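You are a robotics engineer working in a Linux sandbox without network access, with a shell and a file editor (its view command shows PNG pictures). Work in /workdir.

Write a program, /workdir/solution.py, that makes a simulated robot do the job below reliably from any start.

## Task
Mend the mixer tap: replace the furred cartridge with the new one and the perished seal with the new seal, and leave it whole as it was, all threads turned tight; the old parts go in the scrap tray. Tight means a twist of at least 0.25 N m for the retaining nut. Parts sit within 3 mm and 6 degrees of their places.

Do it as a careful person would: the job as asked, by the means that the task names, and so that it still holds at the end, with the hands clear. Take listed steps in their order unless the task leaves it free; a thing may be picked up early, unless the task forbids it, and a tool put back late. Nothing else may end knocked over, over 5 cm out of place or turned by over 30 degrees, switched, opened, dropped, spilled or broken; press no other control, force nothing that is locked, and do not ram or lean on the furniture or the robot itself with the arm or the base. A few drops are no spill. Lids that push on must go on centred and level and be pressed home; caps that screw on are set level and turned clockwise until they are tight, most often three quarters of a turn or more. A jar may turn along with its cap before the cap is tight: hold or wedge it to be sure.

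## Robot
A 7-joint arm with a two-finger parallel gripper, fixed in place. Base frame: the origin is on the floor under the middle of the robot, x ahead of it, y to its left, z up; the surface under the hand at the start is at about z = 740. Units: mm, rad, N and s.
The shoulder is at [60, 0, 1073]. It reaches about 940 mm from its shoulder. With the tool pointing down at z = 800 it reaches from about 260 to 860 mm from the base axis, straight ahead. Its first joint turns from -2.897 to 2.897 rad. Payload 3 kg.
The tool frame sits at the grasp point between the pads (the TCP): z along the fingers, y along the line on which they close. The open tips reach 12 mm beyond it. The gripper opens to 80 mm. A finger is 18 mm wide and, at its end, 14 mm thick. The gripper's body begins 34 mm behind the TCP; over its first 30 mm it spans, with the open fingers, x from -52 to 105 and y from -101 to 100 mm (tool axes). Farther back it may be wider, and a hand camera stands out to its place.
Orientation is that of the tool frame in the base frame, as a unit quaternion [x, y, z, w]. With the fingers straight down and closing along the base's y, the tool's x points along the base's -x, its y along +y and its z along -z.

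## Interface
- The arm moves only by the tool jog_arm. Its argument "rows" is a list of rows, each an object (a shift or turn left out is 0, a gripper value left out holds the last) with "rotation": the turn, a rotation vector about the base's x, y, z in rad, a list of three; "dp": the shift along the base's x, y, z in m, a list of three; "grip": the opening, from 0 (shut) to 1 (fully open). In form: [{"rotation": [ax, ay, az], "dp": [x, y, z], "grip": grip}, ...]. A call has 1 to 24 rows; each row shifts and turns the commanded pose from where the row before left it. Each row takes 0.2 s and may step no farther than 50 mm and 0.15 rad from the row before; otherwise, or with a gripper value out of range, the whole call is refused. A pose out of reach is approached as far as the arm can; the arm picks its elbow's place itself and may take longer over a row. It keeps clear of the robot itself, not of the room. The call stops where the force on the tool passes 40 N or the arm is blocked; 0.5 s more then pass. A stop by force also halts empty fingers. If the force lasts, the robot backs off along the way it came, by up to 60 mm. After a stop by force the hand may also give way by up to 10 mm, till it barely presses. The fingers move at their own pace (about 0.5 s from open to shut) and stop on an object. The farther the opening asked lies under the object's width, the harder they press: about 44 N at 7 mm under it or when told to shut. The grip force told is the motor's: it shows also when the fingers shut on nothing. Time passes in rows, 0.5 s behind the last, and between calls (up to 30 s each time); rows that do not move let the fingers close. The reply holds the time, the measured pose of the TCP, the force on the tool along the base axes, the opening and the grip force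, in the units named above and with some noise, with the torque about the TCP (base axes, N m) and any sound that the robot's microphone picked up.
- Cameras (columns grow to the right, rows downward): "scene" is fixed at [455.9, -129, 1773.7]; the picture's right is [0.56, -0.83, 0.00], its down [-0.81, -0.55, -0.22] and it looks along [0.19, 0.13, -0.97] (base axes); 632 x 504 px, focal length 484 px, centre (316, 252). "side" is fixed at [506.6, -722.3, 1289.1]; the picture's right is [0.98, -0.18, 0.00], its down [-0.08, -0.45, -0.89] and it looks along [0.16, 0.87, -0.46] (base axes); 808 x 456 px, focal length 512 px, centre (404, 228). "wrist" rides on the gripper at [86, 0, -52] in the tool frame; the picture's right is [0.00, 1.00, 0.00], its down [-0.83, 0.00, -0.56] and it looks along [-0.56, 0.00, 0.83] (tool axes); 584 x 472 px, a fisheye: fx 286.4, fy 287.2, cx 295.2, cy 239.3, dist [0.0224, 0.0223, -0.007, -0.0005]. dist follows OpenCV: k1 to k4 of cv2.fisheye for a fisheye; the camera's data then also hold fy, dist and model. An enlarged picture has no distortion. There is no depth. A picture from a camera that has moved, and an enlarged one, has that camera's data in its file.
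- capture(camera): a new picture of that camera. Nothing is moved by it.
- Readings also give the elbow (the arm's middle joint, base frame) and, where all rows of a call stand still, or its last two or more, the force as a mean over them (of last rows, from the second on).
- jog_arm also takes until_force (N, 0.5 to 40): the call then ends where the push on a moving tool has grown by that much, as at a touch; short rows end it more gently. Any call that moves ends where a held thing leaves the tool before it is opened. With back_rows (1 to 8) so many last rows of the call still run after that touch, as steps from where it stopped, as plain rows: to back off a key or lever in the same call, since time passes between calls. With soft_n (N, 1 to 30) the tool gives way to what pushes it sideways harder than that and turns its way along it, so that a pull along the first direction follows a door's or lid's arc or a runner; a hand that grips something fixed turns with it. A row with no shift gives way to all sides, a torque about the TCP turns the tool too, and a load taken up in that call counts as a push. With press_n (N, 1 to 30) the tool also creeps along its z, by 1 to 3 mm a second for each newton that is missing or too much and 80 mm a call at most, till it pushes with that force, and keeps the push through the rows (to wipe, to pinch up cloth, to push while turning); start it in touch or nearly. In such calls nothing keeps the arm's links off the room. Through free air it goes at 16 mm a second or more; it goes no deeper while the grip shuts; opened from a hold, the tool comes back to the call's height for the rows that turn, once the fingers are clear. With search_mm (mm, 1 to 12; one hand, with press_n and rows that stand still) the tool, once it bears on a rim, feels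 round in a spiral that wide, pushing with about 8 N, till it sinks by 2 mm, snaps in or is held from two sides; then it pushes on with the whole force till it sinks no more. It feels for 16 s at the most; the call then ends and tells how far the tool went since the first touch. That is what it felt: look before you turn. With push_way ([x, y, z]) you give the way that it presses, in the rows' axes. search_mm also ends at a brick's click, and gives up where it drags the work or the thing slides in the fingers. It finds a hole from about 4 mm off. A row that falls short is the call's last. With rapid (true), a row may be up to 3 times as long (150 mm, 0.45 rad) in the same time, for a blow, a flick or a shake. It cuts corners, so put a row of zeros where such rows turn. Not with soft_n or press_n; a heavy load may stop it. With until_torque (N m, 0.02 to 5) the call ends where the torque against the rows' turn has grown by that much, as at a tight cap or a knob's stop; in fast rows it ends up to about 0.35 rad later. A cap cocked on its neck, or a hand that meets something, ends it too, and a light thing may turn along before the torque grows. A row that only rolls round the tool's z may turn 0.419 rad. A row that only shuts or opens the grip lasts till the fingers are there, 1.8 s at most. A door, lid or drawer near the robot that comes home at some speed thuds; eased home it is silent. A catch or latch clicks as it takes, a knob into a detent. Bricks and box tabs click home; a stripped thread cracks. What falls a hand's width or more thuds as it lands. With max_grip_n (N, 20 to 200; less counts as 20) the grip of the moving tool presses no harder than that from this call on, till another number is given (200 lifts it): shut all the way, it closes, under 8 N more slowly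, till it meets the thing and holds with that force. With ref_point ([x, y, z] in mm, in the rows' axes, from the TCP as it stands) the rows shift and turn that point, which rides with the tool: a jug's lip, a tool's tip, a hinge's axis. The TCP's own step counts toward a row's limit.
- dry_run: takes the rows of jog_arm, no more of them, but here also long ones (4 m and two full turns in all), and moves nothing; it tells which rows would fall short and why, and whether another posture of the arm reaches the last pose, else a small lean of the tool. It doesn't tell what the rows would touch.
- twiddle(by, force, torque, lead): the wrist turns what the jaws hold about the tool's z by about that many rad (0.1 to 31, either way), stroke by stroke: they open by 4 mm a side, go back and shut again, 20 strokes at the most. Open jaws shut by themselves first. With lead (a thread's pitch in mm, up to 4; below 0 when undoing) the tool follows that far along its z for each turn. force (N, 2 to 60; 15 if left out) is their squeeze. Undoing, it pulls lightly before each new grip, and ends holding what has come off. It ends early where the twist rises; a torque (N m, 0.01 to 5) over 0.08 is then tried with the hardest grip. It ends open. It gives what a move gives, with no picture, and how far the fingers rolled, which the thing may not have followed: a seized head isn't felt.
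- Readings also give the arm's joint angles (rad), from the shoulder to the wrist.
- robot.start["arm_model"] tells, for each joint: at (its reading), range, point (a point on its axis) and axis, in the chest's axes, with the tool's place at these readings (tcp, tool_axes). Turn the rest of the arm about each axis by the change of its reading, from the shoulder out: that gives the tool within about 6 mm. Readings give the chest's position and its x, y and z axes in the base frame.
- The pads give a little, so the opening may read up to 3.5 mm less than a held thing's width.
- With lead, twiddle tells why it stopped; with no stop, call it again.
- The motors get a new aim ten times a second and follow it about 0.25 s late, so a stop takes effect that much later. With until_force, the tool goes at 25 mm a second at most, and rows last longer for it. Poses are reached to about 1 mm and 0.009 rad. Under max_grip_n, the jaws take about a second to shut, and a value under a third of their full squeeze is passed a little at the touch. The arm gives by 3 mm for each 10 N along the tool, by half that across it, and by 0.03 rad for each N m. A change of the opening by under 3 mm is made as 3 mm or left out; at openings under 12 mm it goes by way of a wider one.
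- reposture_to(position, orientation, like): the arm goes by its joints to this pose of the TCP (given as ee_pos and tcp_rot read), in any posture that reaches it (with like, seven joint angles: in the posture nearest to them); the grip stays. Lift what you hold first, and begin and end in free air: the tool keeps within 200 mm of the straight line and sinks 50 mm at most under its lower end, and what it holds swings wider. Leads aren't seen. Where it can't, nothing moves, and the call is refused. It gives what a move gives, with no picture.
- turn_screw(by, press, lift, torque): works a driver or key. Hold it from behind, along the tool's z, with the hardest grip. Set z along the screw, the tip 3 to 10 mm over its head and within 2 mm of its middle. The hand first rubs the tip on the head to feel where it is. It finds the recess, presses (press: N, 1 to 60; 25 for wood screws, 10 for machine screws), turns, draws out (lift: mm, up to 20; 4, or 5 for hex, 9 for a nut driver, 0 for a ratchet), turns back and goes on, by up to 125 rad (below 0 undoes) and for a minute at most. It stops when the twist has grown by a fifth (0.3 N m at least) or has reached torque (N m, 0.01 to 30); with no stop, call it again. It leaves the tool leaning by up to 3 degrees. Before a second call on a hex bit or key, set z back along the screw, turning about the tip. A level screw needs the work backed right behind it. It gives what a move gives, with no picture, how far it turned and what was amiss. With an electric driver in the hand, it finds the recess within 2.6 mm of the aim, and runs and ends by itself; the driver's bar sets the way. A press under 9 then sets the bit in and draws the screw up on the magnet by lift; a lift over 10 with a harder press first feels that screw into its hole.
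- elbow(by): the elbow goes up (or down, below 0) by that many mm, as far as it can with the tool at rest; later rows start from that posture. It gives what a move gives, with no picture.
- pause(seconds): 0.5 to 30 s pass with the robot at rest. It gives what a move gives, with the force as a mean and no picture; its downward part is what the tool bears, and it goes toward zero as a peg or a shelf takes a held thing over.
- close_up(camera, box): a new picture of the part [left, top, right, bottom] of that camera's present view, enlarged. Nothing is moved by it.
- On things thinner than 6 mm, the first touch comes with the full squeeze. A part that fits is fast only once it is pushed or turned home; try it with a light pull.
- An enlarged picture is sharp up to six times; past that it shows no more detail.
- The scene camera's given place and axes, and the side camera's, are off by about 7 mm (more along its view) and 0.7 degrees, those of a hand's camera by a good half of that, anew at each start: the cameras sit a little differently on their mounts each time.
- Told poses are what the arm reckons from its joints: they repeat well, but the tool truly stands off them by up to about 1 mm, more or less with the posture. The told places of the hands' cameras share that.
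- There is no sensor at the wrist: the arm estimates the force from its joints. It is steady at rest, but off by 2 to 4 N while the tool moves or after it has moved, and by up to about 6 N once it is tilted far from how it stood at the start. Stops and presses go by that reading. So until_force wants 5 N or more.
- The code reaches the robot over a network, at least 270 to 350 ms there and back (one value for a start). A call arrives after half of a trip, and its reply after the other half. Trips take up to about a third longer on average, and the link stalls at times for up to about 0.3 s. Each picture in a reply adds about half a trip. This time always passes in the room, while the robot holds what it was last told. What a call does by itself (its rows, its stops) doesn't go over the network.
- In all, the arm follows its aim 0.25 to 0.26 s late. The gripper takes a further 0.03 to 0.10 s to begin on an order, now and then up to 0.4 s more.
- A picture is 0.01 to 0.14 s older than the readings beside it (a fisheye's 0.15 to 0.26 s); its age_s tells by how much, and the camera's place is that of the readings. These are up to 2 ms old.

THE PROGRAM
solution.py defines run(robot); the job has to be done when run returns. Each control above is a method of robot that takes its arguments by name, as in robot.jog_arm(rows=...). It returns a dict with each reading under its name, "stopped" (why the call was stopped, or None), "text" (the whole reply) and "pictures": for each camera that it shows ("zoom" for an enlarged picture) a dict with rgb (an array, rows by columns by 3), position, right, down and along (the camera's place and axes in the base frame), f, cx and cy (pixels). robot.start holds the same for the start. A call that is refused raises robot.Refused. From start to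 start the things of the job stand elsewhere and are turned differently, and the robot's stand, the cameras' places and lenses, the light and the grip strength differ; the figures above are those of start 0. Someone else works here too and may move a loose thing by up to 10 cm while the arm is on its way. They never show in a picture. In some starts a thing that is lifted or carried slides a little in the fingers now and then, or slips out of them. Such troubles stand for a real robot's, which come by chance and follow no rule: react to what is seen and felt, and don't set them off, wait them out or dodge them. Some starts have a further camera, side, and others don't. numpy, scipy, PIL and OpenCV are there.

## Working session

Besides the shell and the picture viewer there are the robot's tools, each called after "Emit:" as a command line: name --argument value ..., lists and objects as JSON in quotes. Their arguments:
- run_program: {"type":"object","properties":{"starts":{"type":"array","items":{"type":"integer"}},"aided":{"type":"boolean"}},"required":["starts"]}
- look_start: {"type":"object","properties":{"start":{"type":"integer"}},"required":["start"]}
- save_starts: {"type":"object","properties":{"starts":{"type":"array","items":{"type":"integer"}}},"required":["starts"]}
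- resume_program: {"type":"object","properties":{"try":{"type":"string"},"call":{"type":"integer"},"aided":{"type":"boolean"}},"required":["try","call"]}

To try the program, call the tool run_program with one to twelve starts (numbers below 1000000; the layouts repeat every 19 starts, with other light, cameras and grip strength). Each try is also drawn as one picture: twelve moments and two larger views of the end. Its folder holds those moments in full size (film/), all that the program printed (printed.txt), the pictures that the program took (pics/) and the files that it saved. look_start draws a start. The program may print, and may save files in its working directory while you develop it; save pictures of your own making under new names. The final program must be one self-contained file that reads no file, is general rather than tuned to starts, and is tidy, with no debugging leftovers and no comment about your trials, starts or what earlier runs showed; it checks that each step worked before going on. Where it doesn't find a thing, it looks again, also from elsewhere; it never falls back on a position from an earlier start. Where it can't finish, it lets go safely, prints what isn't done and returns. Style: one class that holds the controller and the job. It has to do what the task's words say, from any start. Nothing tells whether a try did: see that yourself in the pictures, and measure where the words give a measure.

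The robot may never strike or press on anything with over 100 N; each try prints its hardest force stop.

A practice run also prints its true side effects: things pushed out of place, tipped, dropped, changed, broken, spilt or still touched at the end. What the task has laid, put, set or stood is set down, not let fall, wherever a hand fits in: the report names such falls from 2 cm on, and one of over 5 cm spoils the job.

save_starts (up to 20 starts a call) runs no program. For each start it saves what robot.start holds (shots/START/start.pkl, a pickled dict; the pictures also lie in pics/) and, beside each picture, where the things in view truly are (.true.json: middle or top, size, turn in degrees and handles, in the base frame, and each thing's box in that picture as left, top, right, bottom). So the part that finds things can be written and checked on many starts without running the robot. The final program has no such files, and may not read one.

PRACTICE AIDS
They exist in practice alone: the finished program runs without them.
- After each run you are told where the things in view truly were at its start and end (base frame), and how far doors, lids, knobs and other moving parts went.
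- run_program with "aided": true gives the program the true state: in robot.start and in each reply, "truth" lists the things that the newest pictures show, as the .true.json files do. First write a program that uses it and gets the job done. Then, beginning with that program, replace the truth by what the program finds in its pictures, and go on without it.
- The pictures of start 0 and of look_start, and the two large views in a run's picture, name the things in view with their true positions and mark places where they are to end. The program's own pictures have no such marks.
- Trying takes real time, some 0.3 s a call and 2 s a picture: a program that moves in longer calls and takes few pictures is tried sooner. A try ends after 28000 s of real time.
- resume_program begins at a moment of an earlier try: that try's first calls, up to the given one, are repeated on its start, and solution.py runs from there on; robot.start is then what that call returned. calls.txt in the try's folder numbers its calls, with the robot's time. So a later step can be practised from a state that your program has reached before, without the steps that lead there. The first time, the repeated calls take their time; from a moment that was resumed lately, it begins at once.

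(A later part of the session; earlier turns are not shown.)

```bash
cd /workdir; cat src/a_geometry.py src/b_things.py src/c_init.py
```

```text
"""Mends a mixer tap: strips it, renews its cartridge and seal and builds it up again.

Lengths are in mm and angles in rad; a pose is a 4 x 4 matrix in the base frame.
Every thing is described by its shape. The same shape is matched to the edges in
the pictures, to find the thing, and is kept clear of the hand, to plan the moves.
"""
from contextlib import suppress
from itertools import chain, islice, product
from operator import itemgetter
from types import SimpleNamespace

import cv2
import numpy as np
from numpy.linalg import inv, norm
from scipy.linalg import eigvalsh
from scipy.ndimage import distance_transform_edt
from scipy.optimize import least_squares
from scipy.spatial import cKDTree
from scipy.spatial.transform import Rotation


def frame(at=(0, 0, 0), yaw=0.0, pitch=0.0, roll=0.0):
    pose = np.eye(4)
    pose[:3, :3] = Rotation.from_euler("ZYX", [yaw, pitch, roll]).as_matrix()
    pose[:3, 3] = at
    return pose


def tool_frame(at, yaw, lean=0.0):
    """Fingers down. At yaw 0 the hand camera is towards -x; a lean above 0 lowers it."""
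    return frame(at, yaw, np.pi - lean)


def twist(motion):
    """The pose of a shift and a rotation vector."""
    pose = np.eye(4)
    pose[:3, :3] = Rotation.from_rotvec(motion[3:]).as_matrix()
    pose[:3, 3] = motion[:3]
    return pose


def placed(pose, points):
    return np.asarray(points, float) @ pose[:3, :3].T + pose[:3, 3]


def shifted(pose, by):
    pose = pose.copy()
    pose[:3, 3] += by
    return pose


def changed(record, **fields):
    return SimpleNamespace(**{**vars(record), **fields})


def heading(vector):
    return np.arctan2(vector[1], vector[0])


def wrapped(angle):
    return (angle + np.pi) % (2 * np.pi) - np.pi


def unit(vectors):
    return vectors / (norm(vectors, axis=-1, keepdims=True) + 1e-9)


def disc(radius, step):
    """Level offsets on a grid within a radius, the nearest first."""
    line = np.arange(-(radius // step), radius // step + 1) * step
    grid = np.stack(np.meshgrid(line, line, [0.0]), -1).reshape(-1, 3)
    grid = grid[norm(grid, axis=1) <= radius]
    return grid[np.argsort(norm(grid, axis=1), kind="stable")]


def ring(half, r, z, step):
    """Points and tangents of the level line that runs round a rectangle at distance r."""
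    if not any(half):
        angle = np.linspace(0, 2 * np.pi, max(10, int(2 * np.pi * r / step)), endpoint=False)
        cos, sin = np.cos(angle), np.sin(angle)
        return np.c_[r * cos, r * sin, 0 * cos + z, -sin, cos, 0 * cos]
    x, y = half[0] + r, half[1] + r
    xs, ys = (np.linspace(-h, h, int(2 * h / step) + 2) for h in np.minimum(half, (x, y)))
    return np.array([(a, b, z, 1, 0, 0) for a in xs for b in (-y, y)]
                    + [(a, b, z, 0, 1, 0) for b in ys for a in (-x, x)], float)


def solid(profile, half=(0, 0), centre=(0, 0), grain=7):
    """A profile of (r, z) corners swept round an upright axis, or round a rectangle."""
    profile, centre = np.array(profile, float), np.array([*centre, 0.0])
    step = max(2.5, sum(half) / 20)
    rims = np.vstack([ring(half, r, z, step) for r, z in profile if r > 0])
    closed = np.c_[np.where(profile[:, 0] > 0, profile[:, 0], -min(half)), profile[:, 1]]
    skin = np.vstack([ring(half, r, z, grain) for a, b in zip(closed, np.roll(closed, -1, 0))
                      if max(a[0], b[0]) > 0
                      for r, z in np.linspace(a, b, int(norm(a - b) / grain) + 1, endpoint=False)])
    corner = np.array([-10, profile[:, 1].min() - 40])
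    cells = (np.c_[np.where(profile[:, 0] > 0, profile[:, 0], -20), profile[:, 1]] - corner) * 4
    inside = np.zeros((cells.max(0)[::-1] + 160).astype(int), np.uint8)
    cv2.fillPoly(inside, [np.round(cells).astype(np.int32)], 1)
    field = (distance_transform_edt(1 - inside) - distance_transform_edt(inside) + inside) / 4
    return SimpleNamespace(profile=profile, half=half, centre=centre, field=field, corner=corner,
                           rims=rims + [*centre, 0, 0, 0], skin=skin[:, :3] + centre)


def box(x, y, z, grain=7):
    half = (np.ptp(x) / 2 - 1, np.ptp(y) / 2 - 1)
    return solid([(0, z[0]), (1, z[0]), (1, z[1]), (0, z[1])], half, (np.mean(x), np.mean(y)), grain)


def stud(x, y, z, r):
    return solid([(0, z - 1), (r, z), (0, z)], centre=(x, y))


def distance(shape, points):
    """How far points in a shape's own frame lie outside it; exact up to 40 mm."""
    result = np.inf
    for part in shape:
        x, y = (abs(points[..., i] - part.centre[i]) - part.half[i] for i in (0, 1))
        r = np.hypot(np.maximum(x, 0), np.maximum(y, 0)) + np.minimum(np.maximum(x, y), 0)
        row = np.clip((points[..., 2] - part.corner[1]) * 4 + 0.5, 0, part.field.shape[0] - 1)
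        column = np.clip((r - part.corner[0]) * 4 + 0.5, 0, part.field.shape[1] - 1)
        result = np.minimum(result, part.field[row.astype(int), column.astype(int)])
    return result


def skin(shape):
    return np.vstack([part.skin for part in shape])


def contour(shape, eye):
    """Points and tangents of the edges of a shape that are seen from a point in its frame."""
    lines = [part.rims for part in shape]
    for part in shape:
        if any(part.half):
            continue
        away = eye - part.centre
        for (r, low), (r_next, high) in zip(part.profile, part.profile[1:]):
            if r == r_next and high > low and r < norm(away[:2]):
                count = int((high - low) / 2.5) + 1
                for side, k in product((-1, 1), range(count)):
                    angle = heading(away) + side * np.arccos(r / norm(away[:2]))
                    point = r * np.cos(angle), r * np.sin(angle), low + (high - low) * (k + 0.5) / count
                    lines.append([[*(part.centre + point), 0, 0, 1]])
    lines = np.vstack(lines)
    steps = np.r_[1.5:46:2.2, 50:200:14][:, None]
    rays = lines[:, None, :3] + unit(eye - lines[:, :3])[:, None] * steps
    return lines[distance(shape, rays).min(1) > -0.2]


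def project(view, points):
    x, y, z = np.moveaxis((points - view.pose[:3, 3]) @ view.pose[:3, :3], -1, 0)
    if view.dist is None:
        gain = 1 / np.maximum(z, 1)
    else:
        r = np.hypot(x, y) + 1e-9
        angle = np.minimum(np.arctan2(r, z), 1.7)
        gain = angle * np.polyval([*view.dist[::-1], 1], angle ** 2) / r
    return np.stack([x * gain, y * gain], -1) * view.focal + view.centre


def scale(view, point):
    """Pixels to the mm at a point."""
    return view.focal[0] / norm(point - view.pose[:3, 3])


def sampled(image, pixels, *layer):
    u, v = (np.clip(pixels[..., i] + 0.5, 0, image.shape[-1 - i] - 1).astype(int) for i in (0, 1))
    return image[(*layer, v, u)]


def spots(image, size):
    """Stands out where an image has a round, bright spot of a size."""
    smooth = cv2.GaussianBlur(image, (0, 0), size)
    uu, vv, uv = (cv2.Sobel(smooth, -1, *order) for order in ((2, 0), (0, 2), (1, 1)))
    return (-(uu + vv) / 2 - np.hypot((uu - vv) / 2, uv)) * size ** 2


def relief(image):
    return cv2.GaussianBlur(image, (0, 0), 2.3) - cv2.GaussianBlur(image, (0, 0), 3.7)


def peak(image, pixel, reach, least):
    """Where an image has its peak near a pixel, or None."""
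    if pixel is None or (pixel < reach + 2).any() or (pixel > np.array(image.shape[::-1]) - reach - 3).any():
        return None
    left, top = np.round(pixel).astype(int) - reach
    window = image[top:top + 2 * reach + 1, left:left + 2 * reach + 1]
    v, u = np.unravel_index(window.argmax(), window.shape)
    if window[v, u] < least or {u, v} & {0, 2 * reach}:
        return None
    before, at, after = np.c_[window[v, u - 1:u + 2], window[v - 1:v + 2, u]]
    return (left + u, top + v) + (before - after) / (2 * (before + after) - 4 * at)


def resting(points, middle, yaw, pitch, roll=0.0):
    """The pose at which a turned shape touches the ground, with its middle over the origin."""
    pose = frame(yaw=yaw, pitch=pitch, roll=roll) @ frame(-middle)
    return shifted(pose, -UP * placed(pose, points)[:, 2].min())


def tip_reach(lean):
    """How far the finger tips stand below the grasp point."""
    return 12 * np.cos(lean) + 9 * abs(np.sin(lean))


def thing(name, shape, colour, patch, rests=((0, 0),), leans=(), **more):
    """A thing. patch: the least area of its colour. rests, leans: each (pitch, roll) it can lie or lean at."""
    points = skin(shape)
    middle, half = (points.max(0) + points.min(0)) / 2, np.ptp(points, axis=0) / 2
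    size = norm(points - middle, axis=1).max()
    step = max(3, size / 25)
    is_round = not any(shape[0].half)

    def poses(attitudes):
        for pitch, roll in attitudes:
            count = 1 if is_round and abs(np.sin(pitch)) < 0.1 else int(2.6 * size / step)
            yield from (resting(points, middle, 2 * np.pi * k / count, pitch, roll) for k in range(count))

    return SimpleNamespace(name=name, shape=shape, colour=colour, patch=patch, skin=points,
                           middle=middle, half=half, size=size, step=step, round=is_round,
                           rests=list(poses(rests)), leans=list(poses(leans)),
                           pose=None, last=None, **more)


def flipped(item, pose):
    return pose @ frame(item.middle, roll=np.pi) @ frame(-item.middle)


def middle_of(item):
    return placed(item.pose, item.middle)


UP = np.array([0.0, 0.0, 1.0])
YAWS = np.arange(-6, 6) * np.pi / 6
LEANS = (-1.1, -0.85, -0.45, 0, 0.3, 0.55, 0.68, 0.76)
SLANTS = np.arange(-39, 40) * 0.08  # between the tool and the axis of a gripped part
BACK = frame(-50 * UP)  # from a grasp to where its approach begins
STILL = {"dp": [0, 0, 0]}
ROWS = 24  # the most in one call
OPEN = 80
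SLIDE = 12  # how far a carried part may slide down in the fingers
THREAD = 4.5  # how far the nut goes down as it is screwed on
TIGHT = 0.4  # the twist in N m that it has to stand
HEADROOM = 80  # the empty hand keeps this far over the table, above any loose part
FOUND = 0.5  # the least share of a thing's edges that has to show in a picture

# How far a match may shift and turn a guess: of a part, and of a thing that stands level.
LOOSE = (8, 8, 8, 0.2, 0.2, 0.2)
LEVEL = (30, 30, 2, 0.003, 0.003, 0.2)

# The ranges of hue (degrees) and saturation, with the table taken as grey, and the least share
# of its thing that a colour covers.
COLOURS = {"red": (-15, 18, 0.45, 1, 0.6), "wood": (20, 38, 0.35, 0.7, 0.4),
           "yellow": (34, 56, 0.55, 1, 0.6), "khaki": (36, 58, 0.22, 0.62, 0.75),
           "brown": (10, 46, 0.15, 0.62, 0.6), "blue": (205, 240, 0.56, 1, 0.3),
           "slate": (195, 230, 0.28, 0.65, 0.25), "grey": (-40, 320, 0, 0.33, 0.6)}

# Shapes, each in its own frame: the origin is the middle of its foot.
CARTRIDGE = [solid([(0, 0), (11, 0), (12.4, 1.2), (12.4, 3), (12.4, 7), (12.4, 35.5), (8.4, 36),
                    (8.4, 48.2), (4, 49), (4, 71), (3, 72), (0, 72)])]
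SEAL = [solid([(9, 0.6), (13.8, 0.6), (13.8, 4.4), (9, 4.4)])]
NUT = [solid([(16.9, 0.6), (19.25, 0.6), (19.25, 19.6), (9.1, 19.6), (9.1, 16), (16.9, 16)])]
DOME = [solid([(20.85, 1.2), (23.3, 1.2), (23.3, 23.5), (20.95, 27.9), (9.55, 29), (9.55, 24),
               (20.85, 22)])]
DOTS = np.array([(11.2, -6, 22.2), (11.2, 6, 22.2)])  # the handle's blue and red marks
HANDLE = [box((-77.5, 19.6), (-19, 19), (15.6, 21.7)),
          solid([(4.5, 0.3), (11.2, 0.3), (11.2, 15.6), (4.5, 15.6)]), *(stud(*dot, 2) for dot in DOTS)]
LEVER_TIP = np.array([-77.5, 0, 15.6])
HANDLE_REST, HANDLE_ON_TIP = -0.23, -1.32  # its pitch as it lies on the table, and as it is stood up
SCREWS = np.array([(x, y, 8.5) for x in (-42, 42) for y in (-66, 66)])
NECK_TOP, STEM_TOP = 129, 166
BODY = [box((-24, 24), (-24, 24), (7, 117.5)), box((-119, -24), (-20.5, 20.5), (92, 114)),
        solid([(13.3, 117.5), (16, 117.5), (16, NECK_TOP), (13.3, NECK_TOP)])]
TAP = [box((-55, 55), (-79.5, 79.5), (0, 7)), *(stud(*screw, 3.7) for screw in SCREWS), *BODY]
TRAY = [solid([(0, 0), (8, 0), (13, 27.5), (10, 27.5), (6, 4), (0, 4)], (52, 42))]
PEG = (28, 0, 23)  # where the new seal sits on the spares block
RECESS = stud(-27, 0, 13, 16.5)  # covers the hole in the block, which looks like a seal
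BLOCK = [box((-60, 60), (-30, 30), (0, 13)), stud(-27, 0, 13, 13.5),
         solid([(0, 13), (7.5, 13), (7.5, 27), (0, 27)], centre=PEG[:2])]
LEAFLET = [box((0, 302), (-210, 210), (-2, 0), 20)]
PRINT = [box((35, 302), (-210, 210), (-2, 0), 20)]  # the leaflet's drawings, which look like parts

# The hand in the tool frame, and the finger that stands on the side of +y when shut.
PALM = [box((-24, 24), (y, y + 51), (-60, -34), 9) for y in (-102, -51, 0, 51)]
HAND = skin([*PALM, box((-32, 32), (-102, 102), (-100, -60), 16), box((-52, -20), (-22, 22), (-100, -45), 12),
             box((66, 77), (-16, 16), (-44, -34)), box((66, 90), (-16, 16), (-54, -44)),
             box((20, 104), (-16, 16), (-80, -54), 12),
             solid([(0, -260), (50, -260), (50, -100), (0, -100)], grain=22)])
FINGER = [box((-9, 9), (0, 14), (-10, 12), 5), box((-10, 10), (2, 26), (-34, -10))]
FINGER_SKIN = skin(FINGER)
WRIST = skin([solid([(0, -65), (40, -65), (70, -30), (70, 30), (40, 65), (0, 65)], grain=22)])


class TapMender:
    """The controller and the job. A step that fails raises RuntimeError and is tried anew."""

    def __init__(self, robot):
        self.robot = robot
        self.reading = robot.start
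        self.aim = self.tool  # the commanded pose, from which the next rows count
        self.heard = ""
        self.dice, self.unrest = np.random.default_rng(0), 0  # to vary a grasp that failed
        self.held = None
        self.hold = None  # the held part's pose in the tool frame
        self.mount = np.eye(4)  # how the hand camera sits off its told place
        self.wide = None  # the hand camera's last wide view
        self.grey = {}  # the table's colour in each camera
        self.table = 740.0

        model = robot.start["arm_model"]
        joints = np.array(model["point"])
        self.shoulder = joints[1] + robot.start["chest position"]
        self.arm_length = norm(joints[3] - joints[1]) + norm(joints[4] - joints[3])
        self.wrist_back = (model["tcp"] - joints[4]) @ model["axis"][6]
        self.wrist_aside = norm(np.cross(model["tcp"] - joints[4], model["axis"][6]))
        self.roll_range = model["range"][6]

        # seat: the height of a part's foot in the tap. turns: the pitches that it may be set
        # down at, the best first. grips: where it can be held, each as x and z in its own frame,
        # its width there and the z that the finger tips must stay above.
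        quarter = np.pi / 2
        any_way = dict(rests=((0, 0), (quarter, 0), (np.pi, 0)), leans=[(k * 0.39, 0) for k in (1, 2, 3, 5, 6, 7)],
                       turns=((0, 0.3, -0.3, 0.6, -0.6), (quarter, -quarter, 1.8, -1.8), (np.pi,)))
        cartridge = dict(rests=((0, 0), (quarter, 0)), leans=[(k * 0.31, 0) for k in (1, 2, 3, 4, 6, 7)], seat=94,
                         turns=((0,), (quarter, -quarter)),
                         grips=[(0, 50, 16.5, 38), (0, 62, 8, 50), (0, 22, 25, 8), (0, 8, 25, -9)])
        seal = dict(leans=[(k * 0.39, 0) for k in (1, 2, 3, 4)], turns=((0,),), seat=130, grips=[(0, 2.5, 27.5, 0.3)])
        self.handle = thing("handle", HANDLE, "grey", 1200, seat=151,
                            grips=[(x, 18, 39, 3) for x in (0, -35, -70)],
                            rests=((HANDLE_REST, 0), (quarter, 0),
                                   *((0, roll) for roll in (np.pi, 1.08, -1.08, quarter, -quarter))),
                            leans=(*((pitch, 0) for pitch in (-0.55, 0.1, 0.4, 2.8, 3.5)),
                                   *((0, roll) for roll in (0.5, -0.5, 2.1, -2.1, 2.6, -2.6))),
                            turns=((HANDLE_REST,), (HANDLE_ON_TIP,), (np.pi,)))
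        self.dome = thing("trim dome", DOME, "grey", 600, seat=118, grips=[(0, 14, 47, 7)], **any_way)
        self.nut = thing("retaining nut", NUT, "yellow", 300, seat=120, grips=[(0, 10, 38.5, 4.5)], **any_way)
        self.old_seal = thing("perished seal", SEAL, "brown", 100, **seal)
        self.new_seal = thing("new seal", SEAL, "red", 100, **seal)
        self.old_cartridge = thing("furred cartridge", CARTRIDGE, "khaki", 250, **cartridge)
        self.new_cartridge = thing("new cartridge", CARTRIDGE, "blue", 100, **cartridge)
        self.tap = thing("tap", TAP, "slate", 4000)
        self.tray = thing("scrap tray", TRAY, "yellow", 6000)
        self.block = thing("spares block", BLOCK, "wood", 2500)
        self.leaflet = thing("leaflet", LEAFLET, "grey", 0, ((-1.065, 0),))
        self.parts = [self.handle, self.dome, self.nut, self.old_seal, self.old_cartridge,
                      self.new_cartridge, self.new_seal]
        self.things = [self.tap, self.leaflet, self.tray, self.block, *self.parts]
```

```bash
cd /workdir; cat src/e_motion.py
```

```text
    # ---- Moving

    @property
    def tool(self):
        turn = Rotation.from_quat(self.reading["tcp_rot"]).as_rotvec()
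        return twist(np.r_[self.reading["ee_pos"], turn])

    @property
    def width(self):
        return self.reading["gripper_width"]

    def command(self, name, **arguments):
        """Runs one control and gives the reason why it stopped, if it did."""
        try:
            self.reading = getattr(self.robot, name)(**arguments)
        except self.robot.Refused as refusal:
            raise RuntimeError(f"the robot refused {name}: {refusal}") from None
        stop = self.reading["stopped"] or ""
        self.heard += str(self.reading.get("heard") or "")
        short = "out of reach" in self.reading["text"]
        if stop or short or name != "jog_arm":
            self.aim = self.tool
        if self.held and ("left the tool" in stop or self.width < min(grip[2] for grip in self.held.grips) - 6):
            part, self.held = self.held, None
            part.last = self.tool[:3, 3]
            raise RuntimeError(f"the {part.name} slipped out of the fingers")
        if short or "passed its limit" in stop or "blocked" in stop:
            raise RuntimeError(f"the arm did not get through: {stop or 'out of reach'}")
        return stop

    @staticmethod
    def rows_through(poses):
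        return [{"dp": ((b - a)[:3, 3] / 1000).tolist(),
                 "rotation": Rotation.from_matrix(b[:3, :3] @ a[:3, :3].T).as_rotvec().tolist()}
                for a, b in zip(poses, poses[1:])]

    def coordinates(self, pose):
        """Place, yaw, pitch and roll of a tool pose; the yaw is counted as the last joint turns."""
        yaw, pitch, roll = Rotation.from_matrix(pose[:3, :3] * [-1, 1, -1]).as_euler("ZYX")
        middle = heading(pose[:3, 3] - self.shoulder) - np.mean(self.roll_range)
        return np.r_[pose[:3, 3], middle + wrapped(yaw - middle), pitch, roll]

    def between(self, start, goal, step, turn=0.13):
        """The poses on the straight way to a goal, without the start."""
        a, b = self.coordinates(start), self.coordinates(goal)
        count = int(max(norm((b - a)[:3]) / step, norm((b - a)[3:]) / turn)) + 1
        return [frame(q[:3], *q[3:]) @ frame(pitch=np.pi) for q in np.linspace(a, b, count + 1)[1:]]

    def move(self, *goals, step=30, **options):
        """Goes straight from goal to goal; tells whether a touch ended that early."""
        poses = [self.aim]
        for goal in goals:
            poses += self.between(poses[-1], goal, step) + [goal]
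        rows = self.rows_through(poses[:-1])
        for first in range(0, len(rows), ROWS):
            self.aim = poses[min(first + ROWS, len(rows))]
            if self.command("jog_arm", rows=rows[first:first + ROWS], **options):
                return True
        if norm((self.aim - self.tool)[:3, 3]) > 12 or abs(self.aim - self.tool)[:3, :3].max() > 0.1:
            self.aim = self.tool
            raise RuntimeError("the arm fell short of its goal")
        return False

    def feel(self, goal, step=3, force=6):
        """Creeps to a goal or till it touches; gives the way that is left."""
        touched = self.move(goal, step=step, until_force=force)
        return norm((goal - self.tool)[:3, 3]) if touched else 0.0

    def grip(self, opening):
        self.command("jog_arm", rows=[{"grip": float(min(opening / OPEN, 1))}, STILL, STILL])

    def lookout(self, bearing, out=500, yaw=0):
        """A pose high over the table."""
        return tool_frame(placed(frame(yaw=bearing), (out, 0, self.table + 345)), bearing + yaw)

    def unwind(self):
        """Takes the arm out of a posture with the wrist bent over backwards, where it gets stuck."""
        *_, turn, bend, _ = self.reading["joint angles"]
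        if abs(turn) < 1.2 or bend > 0.15:
            return
        home = self.lookout(heading(self.aim[:, 3]))
        for _ in range(12):
            with suppress(RuntimeError):
                self.move(shifted(self.aim, UP * (home - self.aim)[2, 3]))
            if self.tool[2, 3] > home[2, 3] - 30:
                self.command("reposture_to", position=home[:3, 3].tolist(),
                             orientation=Rotation.from_matrix(home[:3, :3]).as_quat().tolist(),
                             like=[float(heading(home[:, 3])), *self.robot.start["joint angles"][1:]])
                return

    # ---- Planning

    def wrist_at(self, pose):
        flange = placed(pose, (0, 0, -self.wrist_back))
        to_elbow = self.shoulder + 150 * UP - flange
        return flange + self.wrist_aside * unit(to_elbow - (to_elbow @ pose[:3, 2]) * pose[:3, 2])

    def bend(self, pose):
        """How far the tool points to the side of the forearm's line, and how far below it."""
        span = self.wrist_at(pose) - self.shoulder
        dip = np.arcsin(-unit(span)[2]) + 0.85 * np.arccos(min(norm(span) / self.arm_length, 1)) + 0.21
        _, aside, above = pose[:3, 2] @ frame(yaw=heading(span), pitch=dip)[:3, :3]
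        return abs(aside), -above

    def reaches(self, pose, spare=8):
        roll = heading(pose[:3, 3] - self.shoulder) - self.coordinates(pose)[3]
        return (self.roll_range[0] + 0.15 < roll < self.roll_range[1] - 0.15 and norm(pose[:2, 3]) > 300
                and norm(placed(pose, -self.wrist_back * UP)[:2]) > 300 and self.bend(pose)[1] > -0.5
                and 235 < norm(self.wrist_at(pose) - self.shoulder) < self.arm_length - spare)

    def can_follow(self, *goals):
        """Asks the robot whether its joints allow a way through leaning poses."""
        if all(goal[2, 2] < -0.95 for goal in goals):
            return True
        for turn in (0.4, 0.8, 1.6):
            poses = [self.aim]
            for goal in goals:
                poses += self.between(poses[-1], goal, 400, turn)
            if len(poses) <= ROWS + 1:
                with suppress(self.robot.Refused):
                    return "would fall short" not in self.robot.dry_run(rows=self.rows_through(poses))
        return False

    def room(self, points, *ignored):
        """The least distance, up to 40 mm, from some points to the things on the table."""
        least = 40.0
        for item in self.things:
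            if item.pose is not None and item not in (self.held, *ignored):
                local = placed(inv(item.pose), points)
                local = local[(abs(local - item.middle) < item.half + least).all(1)]
                if len(local):
                    least = min(least, distance(item.shape, local).min())
        return least

    def hand_at(self, pose, width):
        finger = FINGER_SKIN + (0, width / 2, 0)
        return np.vstack([placed(pose, np.vstack([finger, finger * (1, -1, 1), HAND])),
                          WRIST + self.wrist_at(pose)])

    def off_table(self, pose):
        """A pose, raised as far as the body of the leaning hand needs."""
        return shifted(pose, UP * max(self.table + 2 - placed(pose, HAND)[:, 2].min(), 0))

    def free_room(self, pose, width):
        """The room round the hand and what it holds, even if that slides, the table included."""
        points = self.hand_at(pose, width)
        if self.held:
            held = placed(pose @ self.hold, self.held.skin)
            points = np.vstack([points, held, held - SLIDE * UP])
        return min(self.room(points), points[:, 2].min() - self.table)

    def ease(self, pose, width, part):
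        """How well the hand fits in where it takes or leaves a part: above 0 if it does at all."""
        points = self.hand_at(pose, width)
        fingers, rest = np.split(points, [2 * len(FINGER_SKIN)])
        if rest[:, 2].min() < self.table + 1:
            return -1
        low = fingers[:, 2] < fingers[:, 2].min() + 12
        fingers[:, 2] = np.maximum(fingers[:, 2], fingers[:, 2].min() + 4.5)
        above = self.room(np.vstack([fingers[~low], rest]), part) - 4
        tips = self.room(fingers[low], part) - 1.5 if above > 0 else -1
        return min(above, 12) + min(tips, 6) if tips > 0 else -1

    def floor(self, pose, width, lowest):
        """How low the tool can sink from above onto a pose's place with room to spare."""
        height = max(self.table + 330, lowest)
        level = None
        while True:
            spare = self.free_room(shifted(pose, UP * (height - pose[2, 3])), width) - 9
            if spare < 0:
                return level
            if height <= lowest:
                return lowest
            level, height = height, max(lowest, height - max(spare, 6))

    def route(self, goal):
        """The corners of the lowest way to a goal that passes over everything, or None."""
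        poses = [self.aim, *self.between(self.aim, goal, 14, 0.12)]
        lowest = max(min(self.aim[2, 3], goal[2, 3]), 0 if self.held else self.table + HEADROOM + 15)
        floors = [self.floor(pose, self.width, lowest) for pose in poses]
        if None in floors:
            return None
        floors = np.array([self.aim[2, 3], *np.maximum(floors[1:], floors[:-1]), goal[2, 3]])
        levels = np.minimum(np.maximum.accumulate(floors), np.maximum.accumulate(floors[::-1])[::-1])[1:-1]
        for least in np.linspace(lowest, floors.max(), 4):
            levels, corners, first = np.maximum(levels, least), [], 0
            for last in range(1, len(poses)):
                if last == len(levels) or np.ptp(levels[first:last + 1]) > 25:
                    level = levels[first:last].max()
                    corners += [shifted(poses[i], UP * (level - poses[i][2, 3])) for i in (first, last)]
                    first = last
            way = (pose for a, b in zip(corners, corners[1:]) for pose in self.between(a, b, 80, 0.3))
            if all(self.reaches(pose, 2) for pose in way):
                return [*corners, goal]
        return None

    def go(self, goal):
        """Takes the route to a goal; tells whether there is one."""
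        corners = self.route(goal)
        if not (corners and self.can_follow(*corners)):
            return False
        self.move(*corners, step=30 if self.held else 42)
        return True

    def travel(self, goal):
        """Goes to a pose in free air. Parts are carried round the spout, not along it."""
        if self.held:
            near, far = sorted(inv(self.tap.pose) @ [self.aim, goal], key=lambda pose: norm(pose[:2, 3]))
            if norm(near[:2, 3]) < 30 and norm(far[:2, 3]) > 130:
                self.go(self.tap.pose @ shifted(near, (-45, np.copysign(105, far[1, 3]), 0)))
        if not self.go(goal):
            inner = self.shoulder + unit((self.aim + goal)[:3, 3] * (1, 1, 0)) * 480
            if not (self.go(tool_frame([*inner[:2], self.table + 230], self.coordinates(goal)[3])) and self.go(goal)):
                raise RuntimeError("there is no clear way for the hand")

    def can_hover(self, pose, width):
        return self.reaches(pose) and self.floor(pose, width, pose[2, 3]) == pose[2, 3]

    @staticmethod
    def best(options, worth, bonus):
        """Yields the (cost, ...) options of some worth, best first; what it lacks of a bonus adds to the cost."""
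        rated = []
        for cost, *option in [*sorted(options, key=itemgetter(0)), (np.inf,)]:
            rated.sort(key=itemgetter(0))
            while rated and rated[0][0] <= cost:
                yield rated.pop(0)
            gain = worth(*option) if option else 0
            if gain > 0:
                rated.append((cost + bonus - gain, *option))
```

```bash
cd /workdir; cat src/d_vision.py src/f_finding.py
```

```text
    # ---- Pictures

    def look(self, camera="wrist"):
        self.command("jog_arm", rows=[STILL])
        picture = self.robot.capture(camera=camera)["pictures"][camera]
        rgb = picture["rgb"]
        self.grey.setdefault(camera, np.median(rgb[rgb.max(2) > 20], axis=0))
        view = self.view(picture, camera)
        if camera == "wrist":
            self.wide = view
        return view

    def look_closely(self, point, radius):
        """An enlarged picture of the room round a point, by the hand camera."""
        self.command("jog_arm", rows=[STILL])
        lens = changed(self.wide, pose=self.tool @ inv(self.wide.tool) @ self.wide.pose)
        half = np.clip(radius * lens.focal[0] / norm(point - lens.pose[:3, 3]), 45, 225)
        limit = np.array(lens.rgb.shape[1::-1])
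        centre = np.clip(project(lens, point), half, limit - half)
        corners = [int(value) for value in (*(centre - half), *(centre + half))]
        return self.view(self.robot.close_up(camera="wrist", box=corners)["pictures"]["zoom"], "wrist")

    def view(self, picture, camera):
        """A picture with its camera's corrected pose, its colours and its edges (u, v, normal)."""
        pose = np.eye(4)
        pose[:3] = np.column_stack([picture[key] for key in ("right", "down", "along", "position")])
        if camera == "wrist":
            pose = self.tool @ self.mount @ inv(self.tool) @ pose
        rgb = np.asarray(picture["rgb"], np.float32)
        smooth = cv2.GaussianBlur(rgb, (0, 0), 1.3 if picture["f"] > 700 else 0.8)
        hsv = cv2.cvtColor(smooth / np.float32(self.grey[camera]), cv2.COLOR_RGB2HSV)
        red, green, blue = np.moveaxis(np.log(smooth + 25), 2, 0)
        layers = np.dstack([(red + green + blue) / 3, (red - green) / 2, (green - blue) / 2]) * 2500
        du, dv = cv2.Sobel(layers, -1, 1, 0), cv2.Sobel(layers, -1, 0, 1)
        strongest = (du ** 2 + dv ** 2).argmax(2)[..., None]
        du, dv = (np.take_along_axis(slope, strongest, 2)[..., 0] for slope in (du, dv))
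        grain = np.median(np.hypot(du, dv)[rgb.max(2) > 8])
        v, u = np.nonzero(cv2.Canny(np.int16(du), np.int16(dv), 2.6 * grain, 4.5 * grain, L2gradient=True))
        return SimpleNamespace(
            camera=camera, rgb=rgb, pose=pose,
            focal=np.array([picture["f"], picture.get("fy", picture["f"])]),
            centre=np.array([picture["cx"], picture["cy"]]),
            dist=picture["dist"] if picture.get("model") == "fisheye" else None,
            tool=self.tool, width=self.width, hue=(hsv[..., 0] + 40) % 360 - 40, saturation=hsv[..., 1],
            edges=np.c_[u, v, np.arctan2(dv[v, u], du[v, u])])

    def evidence(self, item, view, raised=False):
        """What a view offers for one thing, without what other things cover or explain."""
        covers = []
        if view.camera == "wrist":
            covers = [(PALM, view.tool)] + [(FINGER, view.tool @ frame(yaw=turn) @ frame((0, view.width / 2, 0)))
                                            for turn in (0, np.pi)]
        if self.held and self.held is not item:
            covers.append((self.held.shape, view.tool @ self.hold))
        if not raised:
            others = [(BODY, self.tap), (PRINT, self.leaflet), ([RECESS], self.block)]
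            covers += [(shape, other.pose) for shape, other in others + [(part.shape, part) for part in self.parts]
                       if other is not item and other.pose is not None]
        hidden = np.ones(view.hue.shape, np.uint8)
        hidden[2:-2, 2:-2] = 0
        for shape, pose in covers:
            for piece in shape:
                points = placed(pose, piece.skin)
                points = points[placed(inv(view.pose), points)[:, 2] > 5]
                for strip in np.array_split(points[np.argsort(points @ pose[:3, 1])], 1 + len(points) // 300):
                    if len(strip) > 2:
                        cv2.fillConvexPoly(hidden, cv2.convexHull(np.int32(project(view, strip))), 1)
        for other in (self.tap, self.tray, self.block):  # their rims could pass for a part of no colour
            if item in (self.handle, self.dome) and other.pose is not None and not raised:
                for point in placed(other.pose, other.shape[0].rims[:, :3]):
                    cv2.circle(hidden, np.int32(project(view, point)), int(4.5 * scale(view, point)) + 1, 1, -1)
        hue_from, hue_to, least, most, _ = COLOURS[item.colour]
        coloured = np.uint8((view.hue >= hue_from) & (view.hue <= hue_to) & (hidden == 0)
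                            & (view.saturation >= least) & (view.saturation <= most))
        edges = view.edges[sampled(hidden, view.edges) == 0]
        gaps = np.ones((12, *hidden.shape), np.float32)
        for index, gap in enumerate(gaps):
            u, v, _ = edges[abs(np.sin(edges[:, 2] - index * np.pi / 12)) < 0.3].astype(int).T
            gap[v, u] = 0
            gap[:] = cv2.distanceTransform(np.uint8(gap), cv2.DIST_L2, 3).clip(0, 999)
        return changed(view, edges=edges, hidden=hidden, gaps=gaps, coloured=cv2.dilate(coloured, np.ones((3, 3))))

    # ---- Matching shapes to pictures

    def trace(self, item, pose, seen):
        """A thing's edge points, their pixels and normals, and how the pixels follow a shift."""
        lines = contour(item.shape, placed(inv(pose), seen.pose[:3, 3]))
        if self.is_sunk(item, pose):
            lines = lines[placed(pose, lines[:, :3])[:, 2] > self.table + NECK_TOP - 1]
        points = placed(pose, lines[:, :3])
        pixels = project(seen, points)
        along = project(seen, placed(pose, lines[:, :3] + 0.1 * lines[:, 3:])) - pixels
        follow = np.stack([project(seen, points + step) - pixels for step in np.eye(3)], -1)
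        return points, pixels, heading(along.T) + np.pi / 2, follow

    @staticmethod
    def colour_fit(item, seen, pixels):
        share = sampled(seen.coloured, pixels).sum(-1) / (1 + (sampled(seen.hidden, pixels) == 0).sum(-1))
        return np.minimum(1, share / COLOURS[item.colour][4])

    def slide(self, item, pose, seen, offsets, tolerance):
        """The best (score, pose) among shifted copies of a pose."""
        _, pixels, normals, follow = self.trace(item, pose, seen)
        some = np.linspace(0, len(pixels) - 1, 90).astype(int)
        pixels = pixels[some] + np.einsum("nij,kj->kni", follow[some], offsets)
        gaps = sampled(seen.gaps, pixels, np.round(normals[some] * 12 / np.pi).astype(int) % 12)
        near = 1 / (1 + (gaps / max(1.5, tolerance * scale(seen, pose[:3, 3]))) ** 2)
        scores = np.where(sampled(seen.hidden, pixels), 0.35, near).mean(1) * self.colour_fit(item, seen, pixels)
        return scores.max(), shifted(pose, offsets[scores.argmax()])

    def settle(self, item, pose, views, slack, pivot=None):
        """Draws a pose onto the edges, as far as its slack about a pivot lets it; gives (score, pose)."""
        middle = placed(pose, item.middle)
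        pivot = frame(middle) if pivot is None else pivot
        axes = pivot[:3, :3]
        stiffness = np.diag(1 / np.square(slack))
        total = np.zeros(6)
        for tolerance in item.step * np.array([1, 0.8, 0.6, 0.4, 0.3, 0.2, 0.15, 0.15, 0.25]):
            matrix, pull = stiffness.copy(), -stiffness @ total
            found, due = np.zeros((2, 2)), np.eye(2) / 1000  # the length of edges, by their direction
            for seen in views:
                points, pixels, normals, follow = self.trace(item, pose, seen)
                zoom = scale(seen, middle)
                reach = max(1.2, tolerance * zoom)
                edges = seen.edges[(abs(seen.edges[:, :2] - pixels.mean(0)) < np.ptp(pixels, axis=0)).all(1)]
                if len(edges) == 0:
                    return 0, pose
                keys = [np.c_[at / reach, 1.5 * np.cos(2 * angle), 1.5 * np.sin(2 * angle)]
                        for at, angle in ((edges[:, :2], edges[:, 2]), (pixels, normals))]
                gaps, nearest = cKDTree(keys[0]).query(keys[1])
                shown = sampled(seen.hidden, pixels) == 0
                weights = np.exp(-gaps ** 2 / 2) * shown
                across = np.c_[np.cos(normals), np.sin(normals)]
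                misses = ((edges[nearest, :2] - pixels) * across).sum(1) / zoom
                slopes = np.einsum("ni,nij->nj", across, follow) / zoom
                slopes = np.c_[slopes @ axes, np.cross(points - pivot[:3, 3], slopes) @ axes]
                trust = weights * (zoom / reach) ** 2 / 10
                matrix += slopes.T @ (slopes * trust[:, None])
                pull += slopes.T @ (misses * trust)
                surface = project(seen, placed(pose, item.skin))
                colour = self.is_sunk(item, pose) or self.colour_fit(item, seen, surface)
                found += across.T * weights @ across * colour
                due += across.T * np.where(shown, 1, 0.3) @ across
            step = np.linalg.solve(matrix, pull)
            total += step
            pose = pivot @ twist(step) @ inv(pivot) @ pose
        return min(found.trace() / due.trace(), eigvalsh(found, due)[0] + 0.25), pose

    def match(self, item, seen, poses, offsets, slack, pivot=None):
        """The best (score, pose) near any of some poses, shifted by any of some offsets."""
        guesses = sorted((self.slide(item, pose, seen, offsets, 0.7 * item.step) for pose in poses),
                         key=lambda guess: -guess[0])
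        return max((self.settle(item, pose, [seen], slack, pivot) for _, pose in guesses[:4]),
                   key=lambda result: result[0])

    def match_resting(self, item, seen, place, propped=False):
        """The best (score, pose) of a thing that lies about a place, or is propped up there."""
        poses, heights = (item.rests + item.leans, (0, 8, 16, 24, 32)) if propped else (item.rests, (0,))
        slack = LOOSE if item in self.parts else LEVEL
        offsets = np.vstack([disc(13 * item.step, item.step) + height * UP for height in heights])
        return self.match(item, seen, [shifted(rest, place) for rest in poses], offsets, slack)

    def scan(self, item, view, place, radius):
        """The poses, best first, at which a wide view seems to show a thing round a place."""
        seen = self.evidence(item, view)
        v, u = np.nonzero(seen.coloured)
        patches, edges = cKDTree(np.c_[u, v]), cKDTree(seen.edges[:, :2])
        tiles, farthest = [], 950 if item in self.parts else 1200
        for offset in disc(radius, 18 * item.step):
            tile = np.array([*place[:2], self.table]) + offset
            pixel, zoom = project(seen, tile + 15 * UP), scale(seen, tile)
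            window = max(item.size, 40) * zoom
            area = patches.query_ball_point(pixel, window, return_length=True) / zoom ** 2
            length = edges.query_ball_point(pixel, window, return_length=True) / zoom
            if area >= item.patch and length > 3 * item.size and tile[0] > 240 and norm(tile[:2]) < farthest:
                tiles.append((norm(offset) - 150 * min(area / (item.patch + 1), 2), tile))
        found = []
        for _, tile in sorted(tiles, key=lambda entry: entry[0])[:36]:
            score, pose = self.match_resting(item, seen, tile)
            if score > 0.7 * FOUND:
                tile = np.array([*placed(pose, item.middle)[:2], self.table])
                found.append(self.match_resting(item, seen, tile))
                if found[-1][0] > (1.5 if item is self.dome else 1.25) * FOUND:
                    break
        poses = []
        for score, pose in sorted(found, key=lambda result: -result[0]):
            if score > 0.75 * FOUND and all(norm(pose[:2, 3] - other[:2, 3]) > 30 for other in poses):
                poses.append(pose)
        self.scores = sorted([round(float(f[0]),2) for f in found])[::-1][:4]  # DEV
        return poses[:3]


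    # ---- Finding things

    def on_tap(self, pose):
        x, y, z = placed(inv(self.tap.pose), pose[:3, 3])
        return np.hypot(x, y) < 12 and 85 < z < STEM_TOP + 5 and pose[2, 2] > 0.8

    def is_sunk(self, item, pose):
        return item.shape is CARTRIDGE and self.on_tap(pose)

    @staticmethod
    def bears(item, part):
        """Tells whether a part lies in the tray or on the block."""
        return (abs(placed(inv(item.pose), middle_of(part))) < (*item.half[:2] - 7, 48)).all()

    def seat_of(self, part):
        return shifted(self.tap.pose, UP * part.seat)

    def is_seated(self, part, way=2.8, tilt=0.09):
        off = inv(self.seat_of(part)) @ part.pose
        return (norm(off[:3, 3]) < way and off[2, 2] > np.cos(tilt)
                and (part.round or off[0, 0] > np.cos(tilt)))

    def wide_views(self, place):
        """Views of the table from over a place, then from other sides and by the fixed cameras."""
        over = np.clip(norm(place[:2]) - 130, 360, 640)
        for turn, out, yaw in ((0, over, 0), (0.4, 620, -1.4), (-0.4, 620, 1.4), (0, 330, 0),
                               (0.9, 380, 0), (-0.9, 380, 0)):
            with suppress(RuntimeError):
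                self.travel(self.lookout(np.clip(heading(place) + turn, -1.3, 1.3), out, yaw))
            for camera in sorted(self.robot.start["pictures"], reverse=True):
                if camera == "wrist" or out != over and yaw == 0:
                    yield self.look(camera)

    def sight(self, item, place, radius, *views):
        """The pose of a large thing, from some views or else from new ones."""
        for view in chain(views, self.wide_views(place)):
            for pose in self.scan(item, view, place, radius):
                return pose
        raise RuntimeError(f"the {item.name} is nowhere to be seen")

    def track(self, item, view):
        """Follows the tray or the block, with the parts on it, in case it has been moved."""
        score, pose = self.match(item, self.evidence(item, view), [item.pose], disc(15, 3), LEVEL)
        self.note("tray", item, score, pose=pose)  # DEV
        if score < 0.9 * FOUND:
            pose = self.sight(item, pose[:3, 3], 200)
        for part in self.parts:
            if part.pose is not None and self.bears(item, part):
                part.pose = pose @ inv(item.pose) @ part.pose
        item.pose = pose

    def calibrate(self):
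        """Measures the tap's pose and the hand camera's mount by the marks on the tap."""
        self.mount = np.eye(4)
        tap, marks = self.tap.pose, np.vstack([DOTS + UP * self.handle.seat, SCREWS])
        views, sightings = [], []
        for back, height, yaw, lean in ((30, 270, 0, 0), (10, 225, 0, -0.3), (10, 225, 0, 0.4),
                                        (0, 225, -1.5, 0), (0, 225, 1.5, 0), (0, 210, 0, 0)):
            pose = tap @ tool_frame((-back, 0, height), yaw, lean)
            if self.reaches(pose):
                self.travel(pose)
                views.append(self.look())
        for view in views:
            red, green, blue = np.moveaxis(np.log(view.rgb + 25), 2, 0)
            first, second = project(view, placed(tap, marks[:2]))
            reds = cv2.dilate(spots(red - (green + blue) / 2, 2.2), np.ones((5, 5)))
            pairs = np.minimum(spots(blue - (red + green) / 2, 2.2),
                               np.roll(reds, np.round(first - second).astype(int), (1, 0)))
            pair = peak(pairs, first, 45, 0.1)
            if pair is not None:
                warmth = relief(view.rgb[..., 0] - view.rgb[..., 2])
                sightings += [(view, 0, peak(-warmth, pair, 4, 0)),
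                              (view, 1, peak(warmth, pair + second - first, 5, 0))]

        def expected(guess, view, mark):
            lens = changed(view, pose=view.tool @ twist(guess[:6]) @ inv(view.tool) @ view.pose)
            return project(lens, placed(tap @ frame(guess[6:9], guess[9]), marks[mark]))

        def misses(guess):
            seen = [2 * (expected(guess, view, mark) - pixel) for view, mark, pixel in sightings if pixel is not None]
            return np.concatenate([guess[:3] / 4, guess[3:6] / 0.006, *seen])

        guess = least_squares(misses, np.zeros(10), loss="soft_l1", x_scale="jac").x
        for view in views:
            warmth = relief(np.log((view.rgb[..., 0] + 25) / (view.rgb[..., 2] + 25)))
            sightings += [(view, mark, peak(warmth, expected(guess, view, mark), 8, 0.04)) for mark in range(2, 6)]
        guess = least_squares(misses, guess, loss="soft_l1", x_scale="jac").x
        guess = least_squares(misses, guess, loss="cauchy", f_scale=2, x_scale="jac").x
        self.note("cal", guess, (norm(misses(guess)[6:].reshape(-1, 2), axis=1) < 3).sum(), np.median(norm(misses(guess)[6:].reshape(-1, 2), axis=1)) / 2)  # DEV
        if (norm(misses(guess)[6:].reshape(-1, 2), axis=1) < 3).sum() < 16:
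            raise RuntimeError("the marks on the tap did not show clearly")
        self.mount, self.tap.pose = twist(guess[:6]), tap @ frame(guess[6:9], guess[9])
        self.table = self.tap.pose[2, 3]

    def find_tap(self):
        place = placed(frame(yaw=heading(self.tool[:3, 3]) / 2), (700, 0, 0))
        for radius in (750, 90):
            self.tap.pose = self.sight(self.tap, place, radius)
            place = self.tap.pose[:3, 3]
        self.calibrate()
        for part in self.parts[:5]:
            part.pose = self.seat_of(part)

    def survey(self):
        """Finds what stands round the tap."""
        axis = self.tap.pose[:3, 3]
        view = next(self.wide_views(axis))
        with suppress(RuntimeError):
            self.leaflet.pose = self.sight(self.leaflet, placed(self.tap.pose, (220, 0, 0)), 480, view)
            self.note("survey", self.leaflet, self.scores)  # DEV
        for item in (self.tray, self.block):
            item.pose = self.sight(item, axis, 550, view)
            self.note("survey", item, self.scores)  # DEV
        self.new_seal.pose = self.block.pose @ frame(PEG)
        self.new_cartridge.last = axis
        self.locate(self.new_cartridge)

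    def close_views(self, part, point, radius):
        """What the hand camera shows of a part near a point, from one side after another."""
        def sight_line(pose):
            eye = (pose @ inv(self.wide.tool) @ self.wide.pose)[:3, 3]
            ray = point + unit(eye - point) * np.arange(30, norm(eye - point), 8)[:, None]
            is_high = self.hand_at(pose, self.width)[:, 2].min() > self.table + HEADROOM
            return is_high and self.can_hover(pose, self.width) and 2 * min(self.room(ray, part), 15)

        raised = point[2] > self.table + 90
        usual = heading((self.tap.pose if part.round or part.pose is None else part.pose)[:, 0])
        options = [(4 * abs(turn) + 40 * lean + away / 5, tool_frame(point, usual + turn, lean) @ frame(-away * UP))
                   for turn, lean, away in product(YAWS, (0, 0.3, 0.6), (65, 100, 160, 230))]
        sides = []
        for _, pose in self.best(options, sight_line, 30):
            if all(side @ pose[:3, 1] < 0.6 for side in sides) and self.can_follow(pose):
                sides.append(pose[:3, 1])
                with suppress(RuntimeError):
                    self.travel(pose)
                    yield self.evidence(part, self.look_closely(point, radius), raised)

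    def confirm(self, part):
        """Tells whether a part is where it should be, and corrects its pose a little if so."""
        slack = (1, 1, 4, 0.03, 0.03, 0.05) if self.on_tap(part.pose) else (6, 6, 1, 0.05, 0.05, 0.15)
        poses = [part.pose]
        if part is self.new_seal and self.on_tap(part.pose):  # it may hang askew on the cartridge
            poses += [self.seat_of(part) @ frame(7 * UP, yaw, 0.5) for yaw in YAWS]
        for seen in islice(self.close_views(part, middle_of(part), part.size + 20), 2):
            score, pose = max((self.match(part, seen, [pose], disc(2 * slack[0], 1.5), slack) for pose in poses),
                              key=itemgetter(0))
            self.note("confirm", part, score, pose=pose, seen=seen)  # DEV
            if score > 1.28 * FOUND:
                part.pose = pose
                return True
        return False

    def examine(self, part, place):
        """The best (score, pose) of a part on or a little over a place, as seen from two sides."""
        views, guesses = [], []
        for seen in islice(self.close_views(part, place + 15 * UP, part.size + 35), 2):
            views.append(seen)
            score, pose = self.match_resting(part, seen, place, propped=True)
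            self.note("examine", part, score, pose=pose, seen=seen)  # DEV
            guesses += [pose, flipped(part, pose)]
            if score < 0.9 * FOUND and len(views) == 1:
                return 0, None
        results = [self.settle(part, guess, views, LOOSE) for guess in guesses]
        return max(((score, pose) for score, pose in results if placed(pose, part.skin)[:, 2].min() > self.table - 4),
                   key=itemgetter(0), default=(0, None))

    def likely_places(self, part, last):
        """The places to examine for a part that was last known to be at a point."""
        on_top = [placed(self.tap.pose, (x, 0, z)) for x, z in ((0, part.seat), (0, 140), (-70, 114))]
        if norm((last - on_top[0])[:2]) < 15 and last[2] > on_top[0][2]:
            yield on_top.pop(0)
        tried = []
        for count, view in enumerate(self.wide_views(last)):
            for pose in self.scan(part, view, last, 450 if count == 0 else 600):
                place = np.array([*placed(pose, part.middle)[:2], self.table])
                if sum(norm(place - other) < 15 for other in tried) < 2:
                    tried.append(place)
                    yield place
            if count == 1:
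                yield from on_top

    def locate(self, part):
        """Makes sure of a part's pose, and searches for the part if it is not where it was."""
        if part.pose is not None:
            if self.confirm(part):
                return
            part.last, part.pose = middle_of(part), None
        score, pose = 0, None
        for place in self.likely_places(part, part.last):
            score, pose = max((score, pose), self.examine(part, place), key=itemgetter(0))
            if score > 1.48 * FOUND:
                break
        self.note("examined", part, score, pose=pose)  # DEV
        if score < 1.2 * FOUND:
            raise RuntimeError(f"the {part.name} is nowhere to be seen")
        part.pose = flipped(part, pose) if part.shape is SEAL and pose[2, 2] < 0 else pose

    def look_at_hold(self):
        """Measures how the held part sits in the fingers, where it may have slid and swung."""
        part = self.held
        view = self.look_closely(placed(self.tool @ self.hold, part.middle), part.size + 20)
        seen = self.evidence(part, view, raised=True)
        seen.coloured[:] = 1
        pads = view.tool @ frame(6 * UP)
        slides = np.arange(-10, 24)[:, None] * view.tool[:3, 2]
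        best, hold = FOUND, self.hold
        for pitch in sorted(np.arange(-8, 9) / 10, key=abs):
            poses = [pads @ frame(pitch=pitch, roll=roll) @ frame(-6 * UP) @ hold for roll in (-0.06, 0, 0.06)]
            score, pose = self.match(part, seen, poses, slides, (0.3, 0.7, 3, 0.05, 0.1, 0.02), pads)
            if score > best + 0.03:
                best, self.hold = score, inv(view.tool) @ pose
            if best > 1.5 * FOUND:
                break
        self.note("hold", part, best, (self.hold - hold)[:3, 3], pose=view.tool @ self.hold, seen=seen)  # DEV
```

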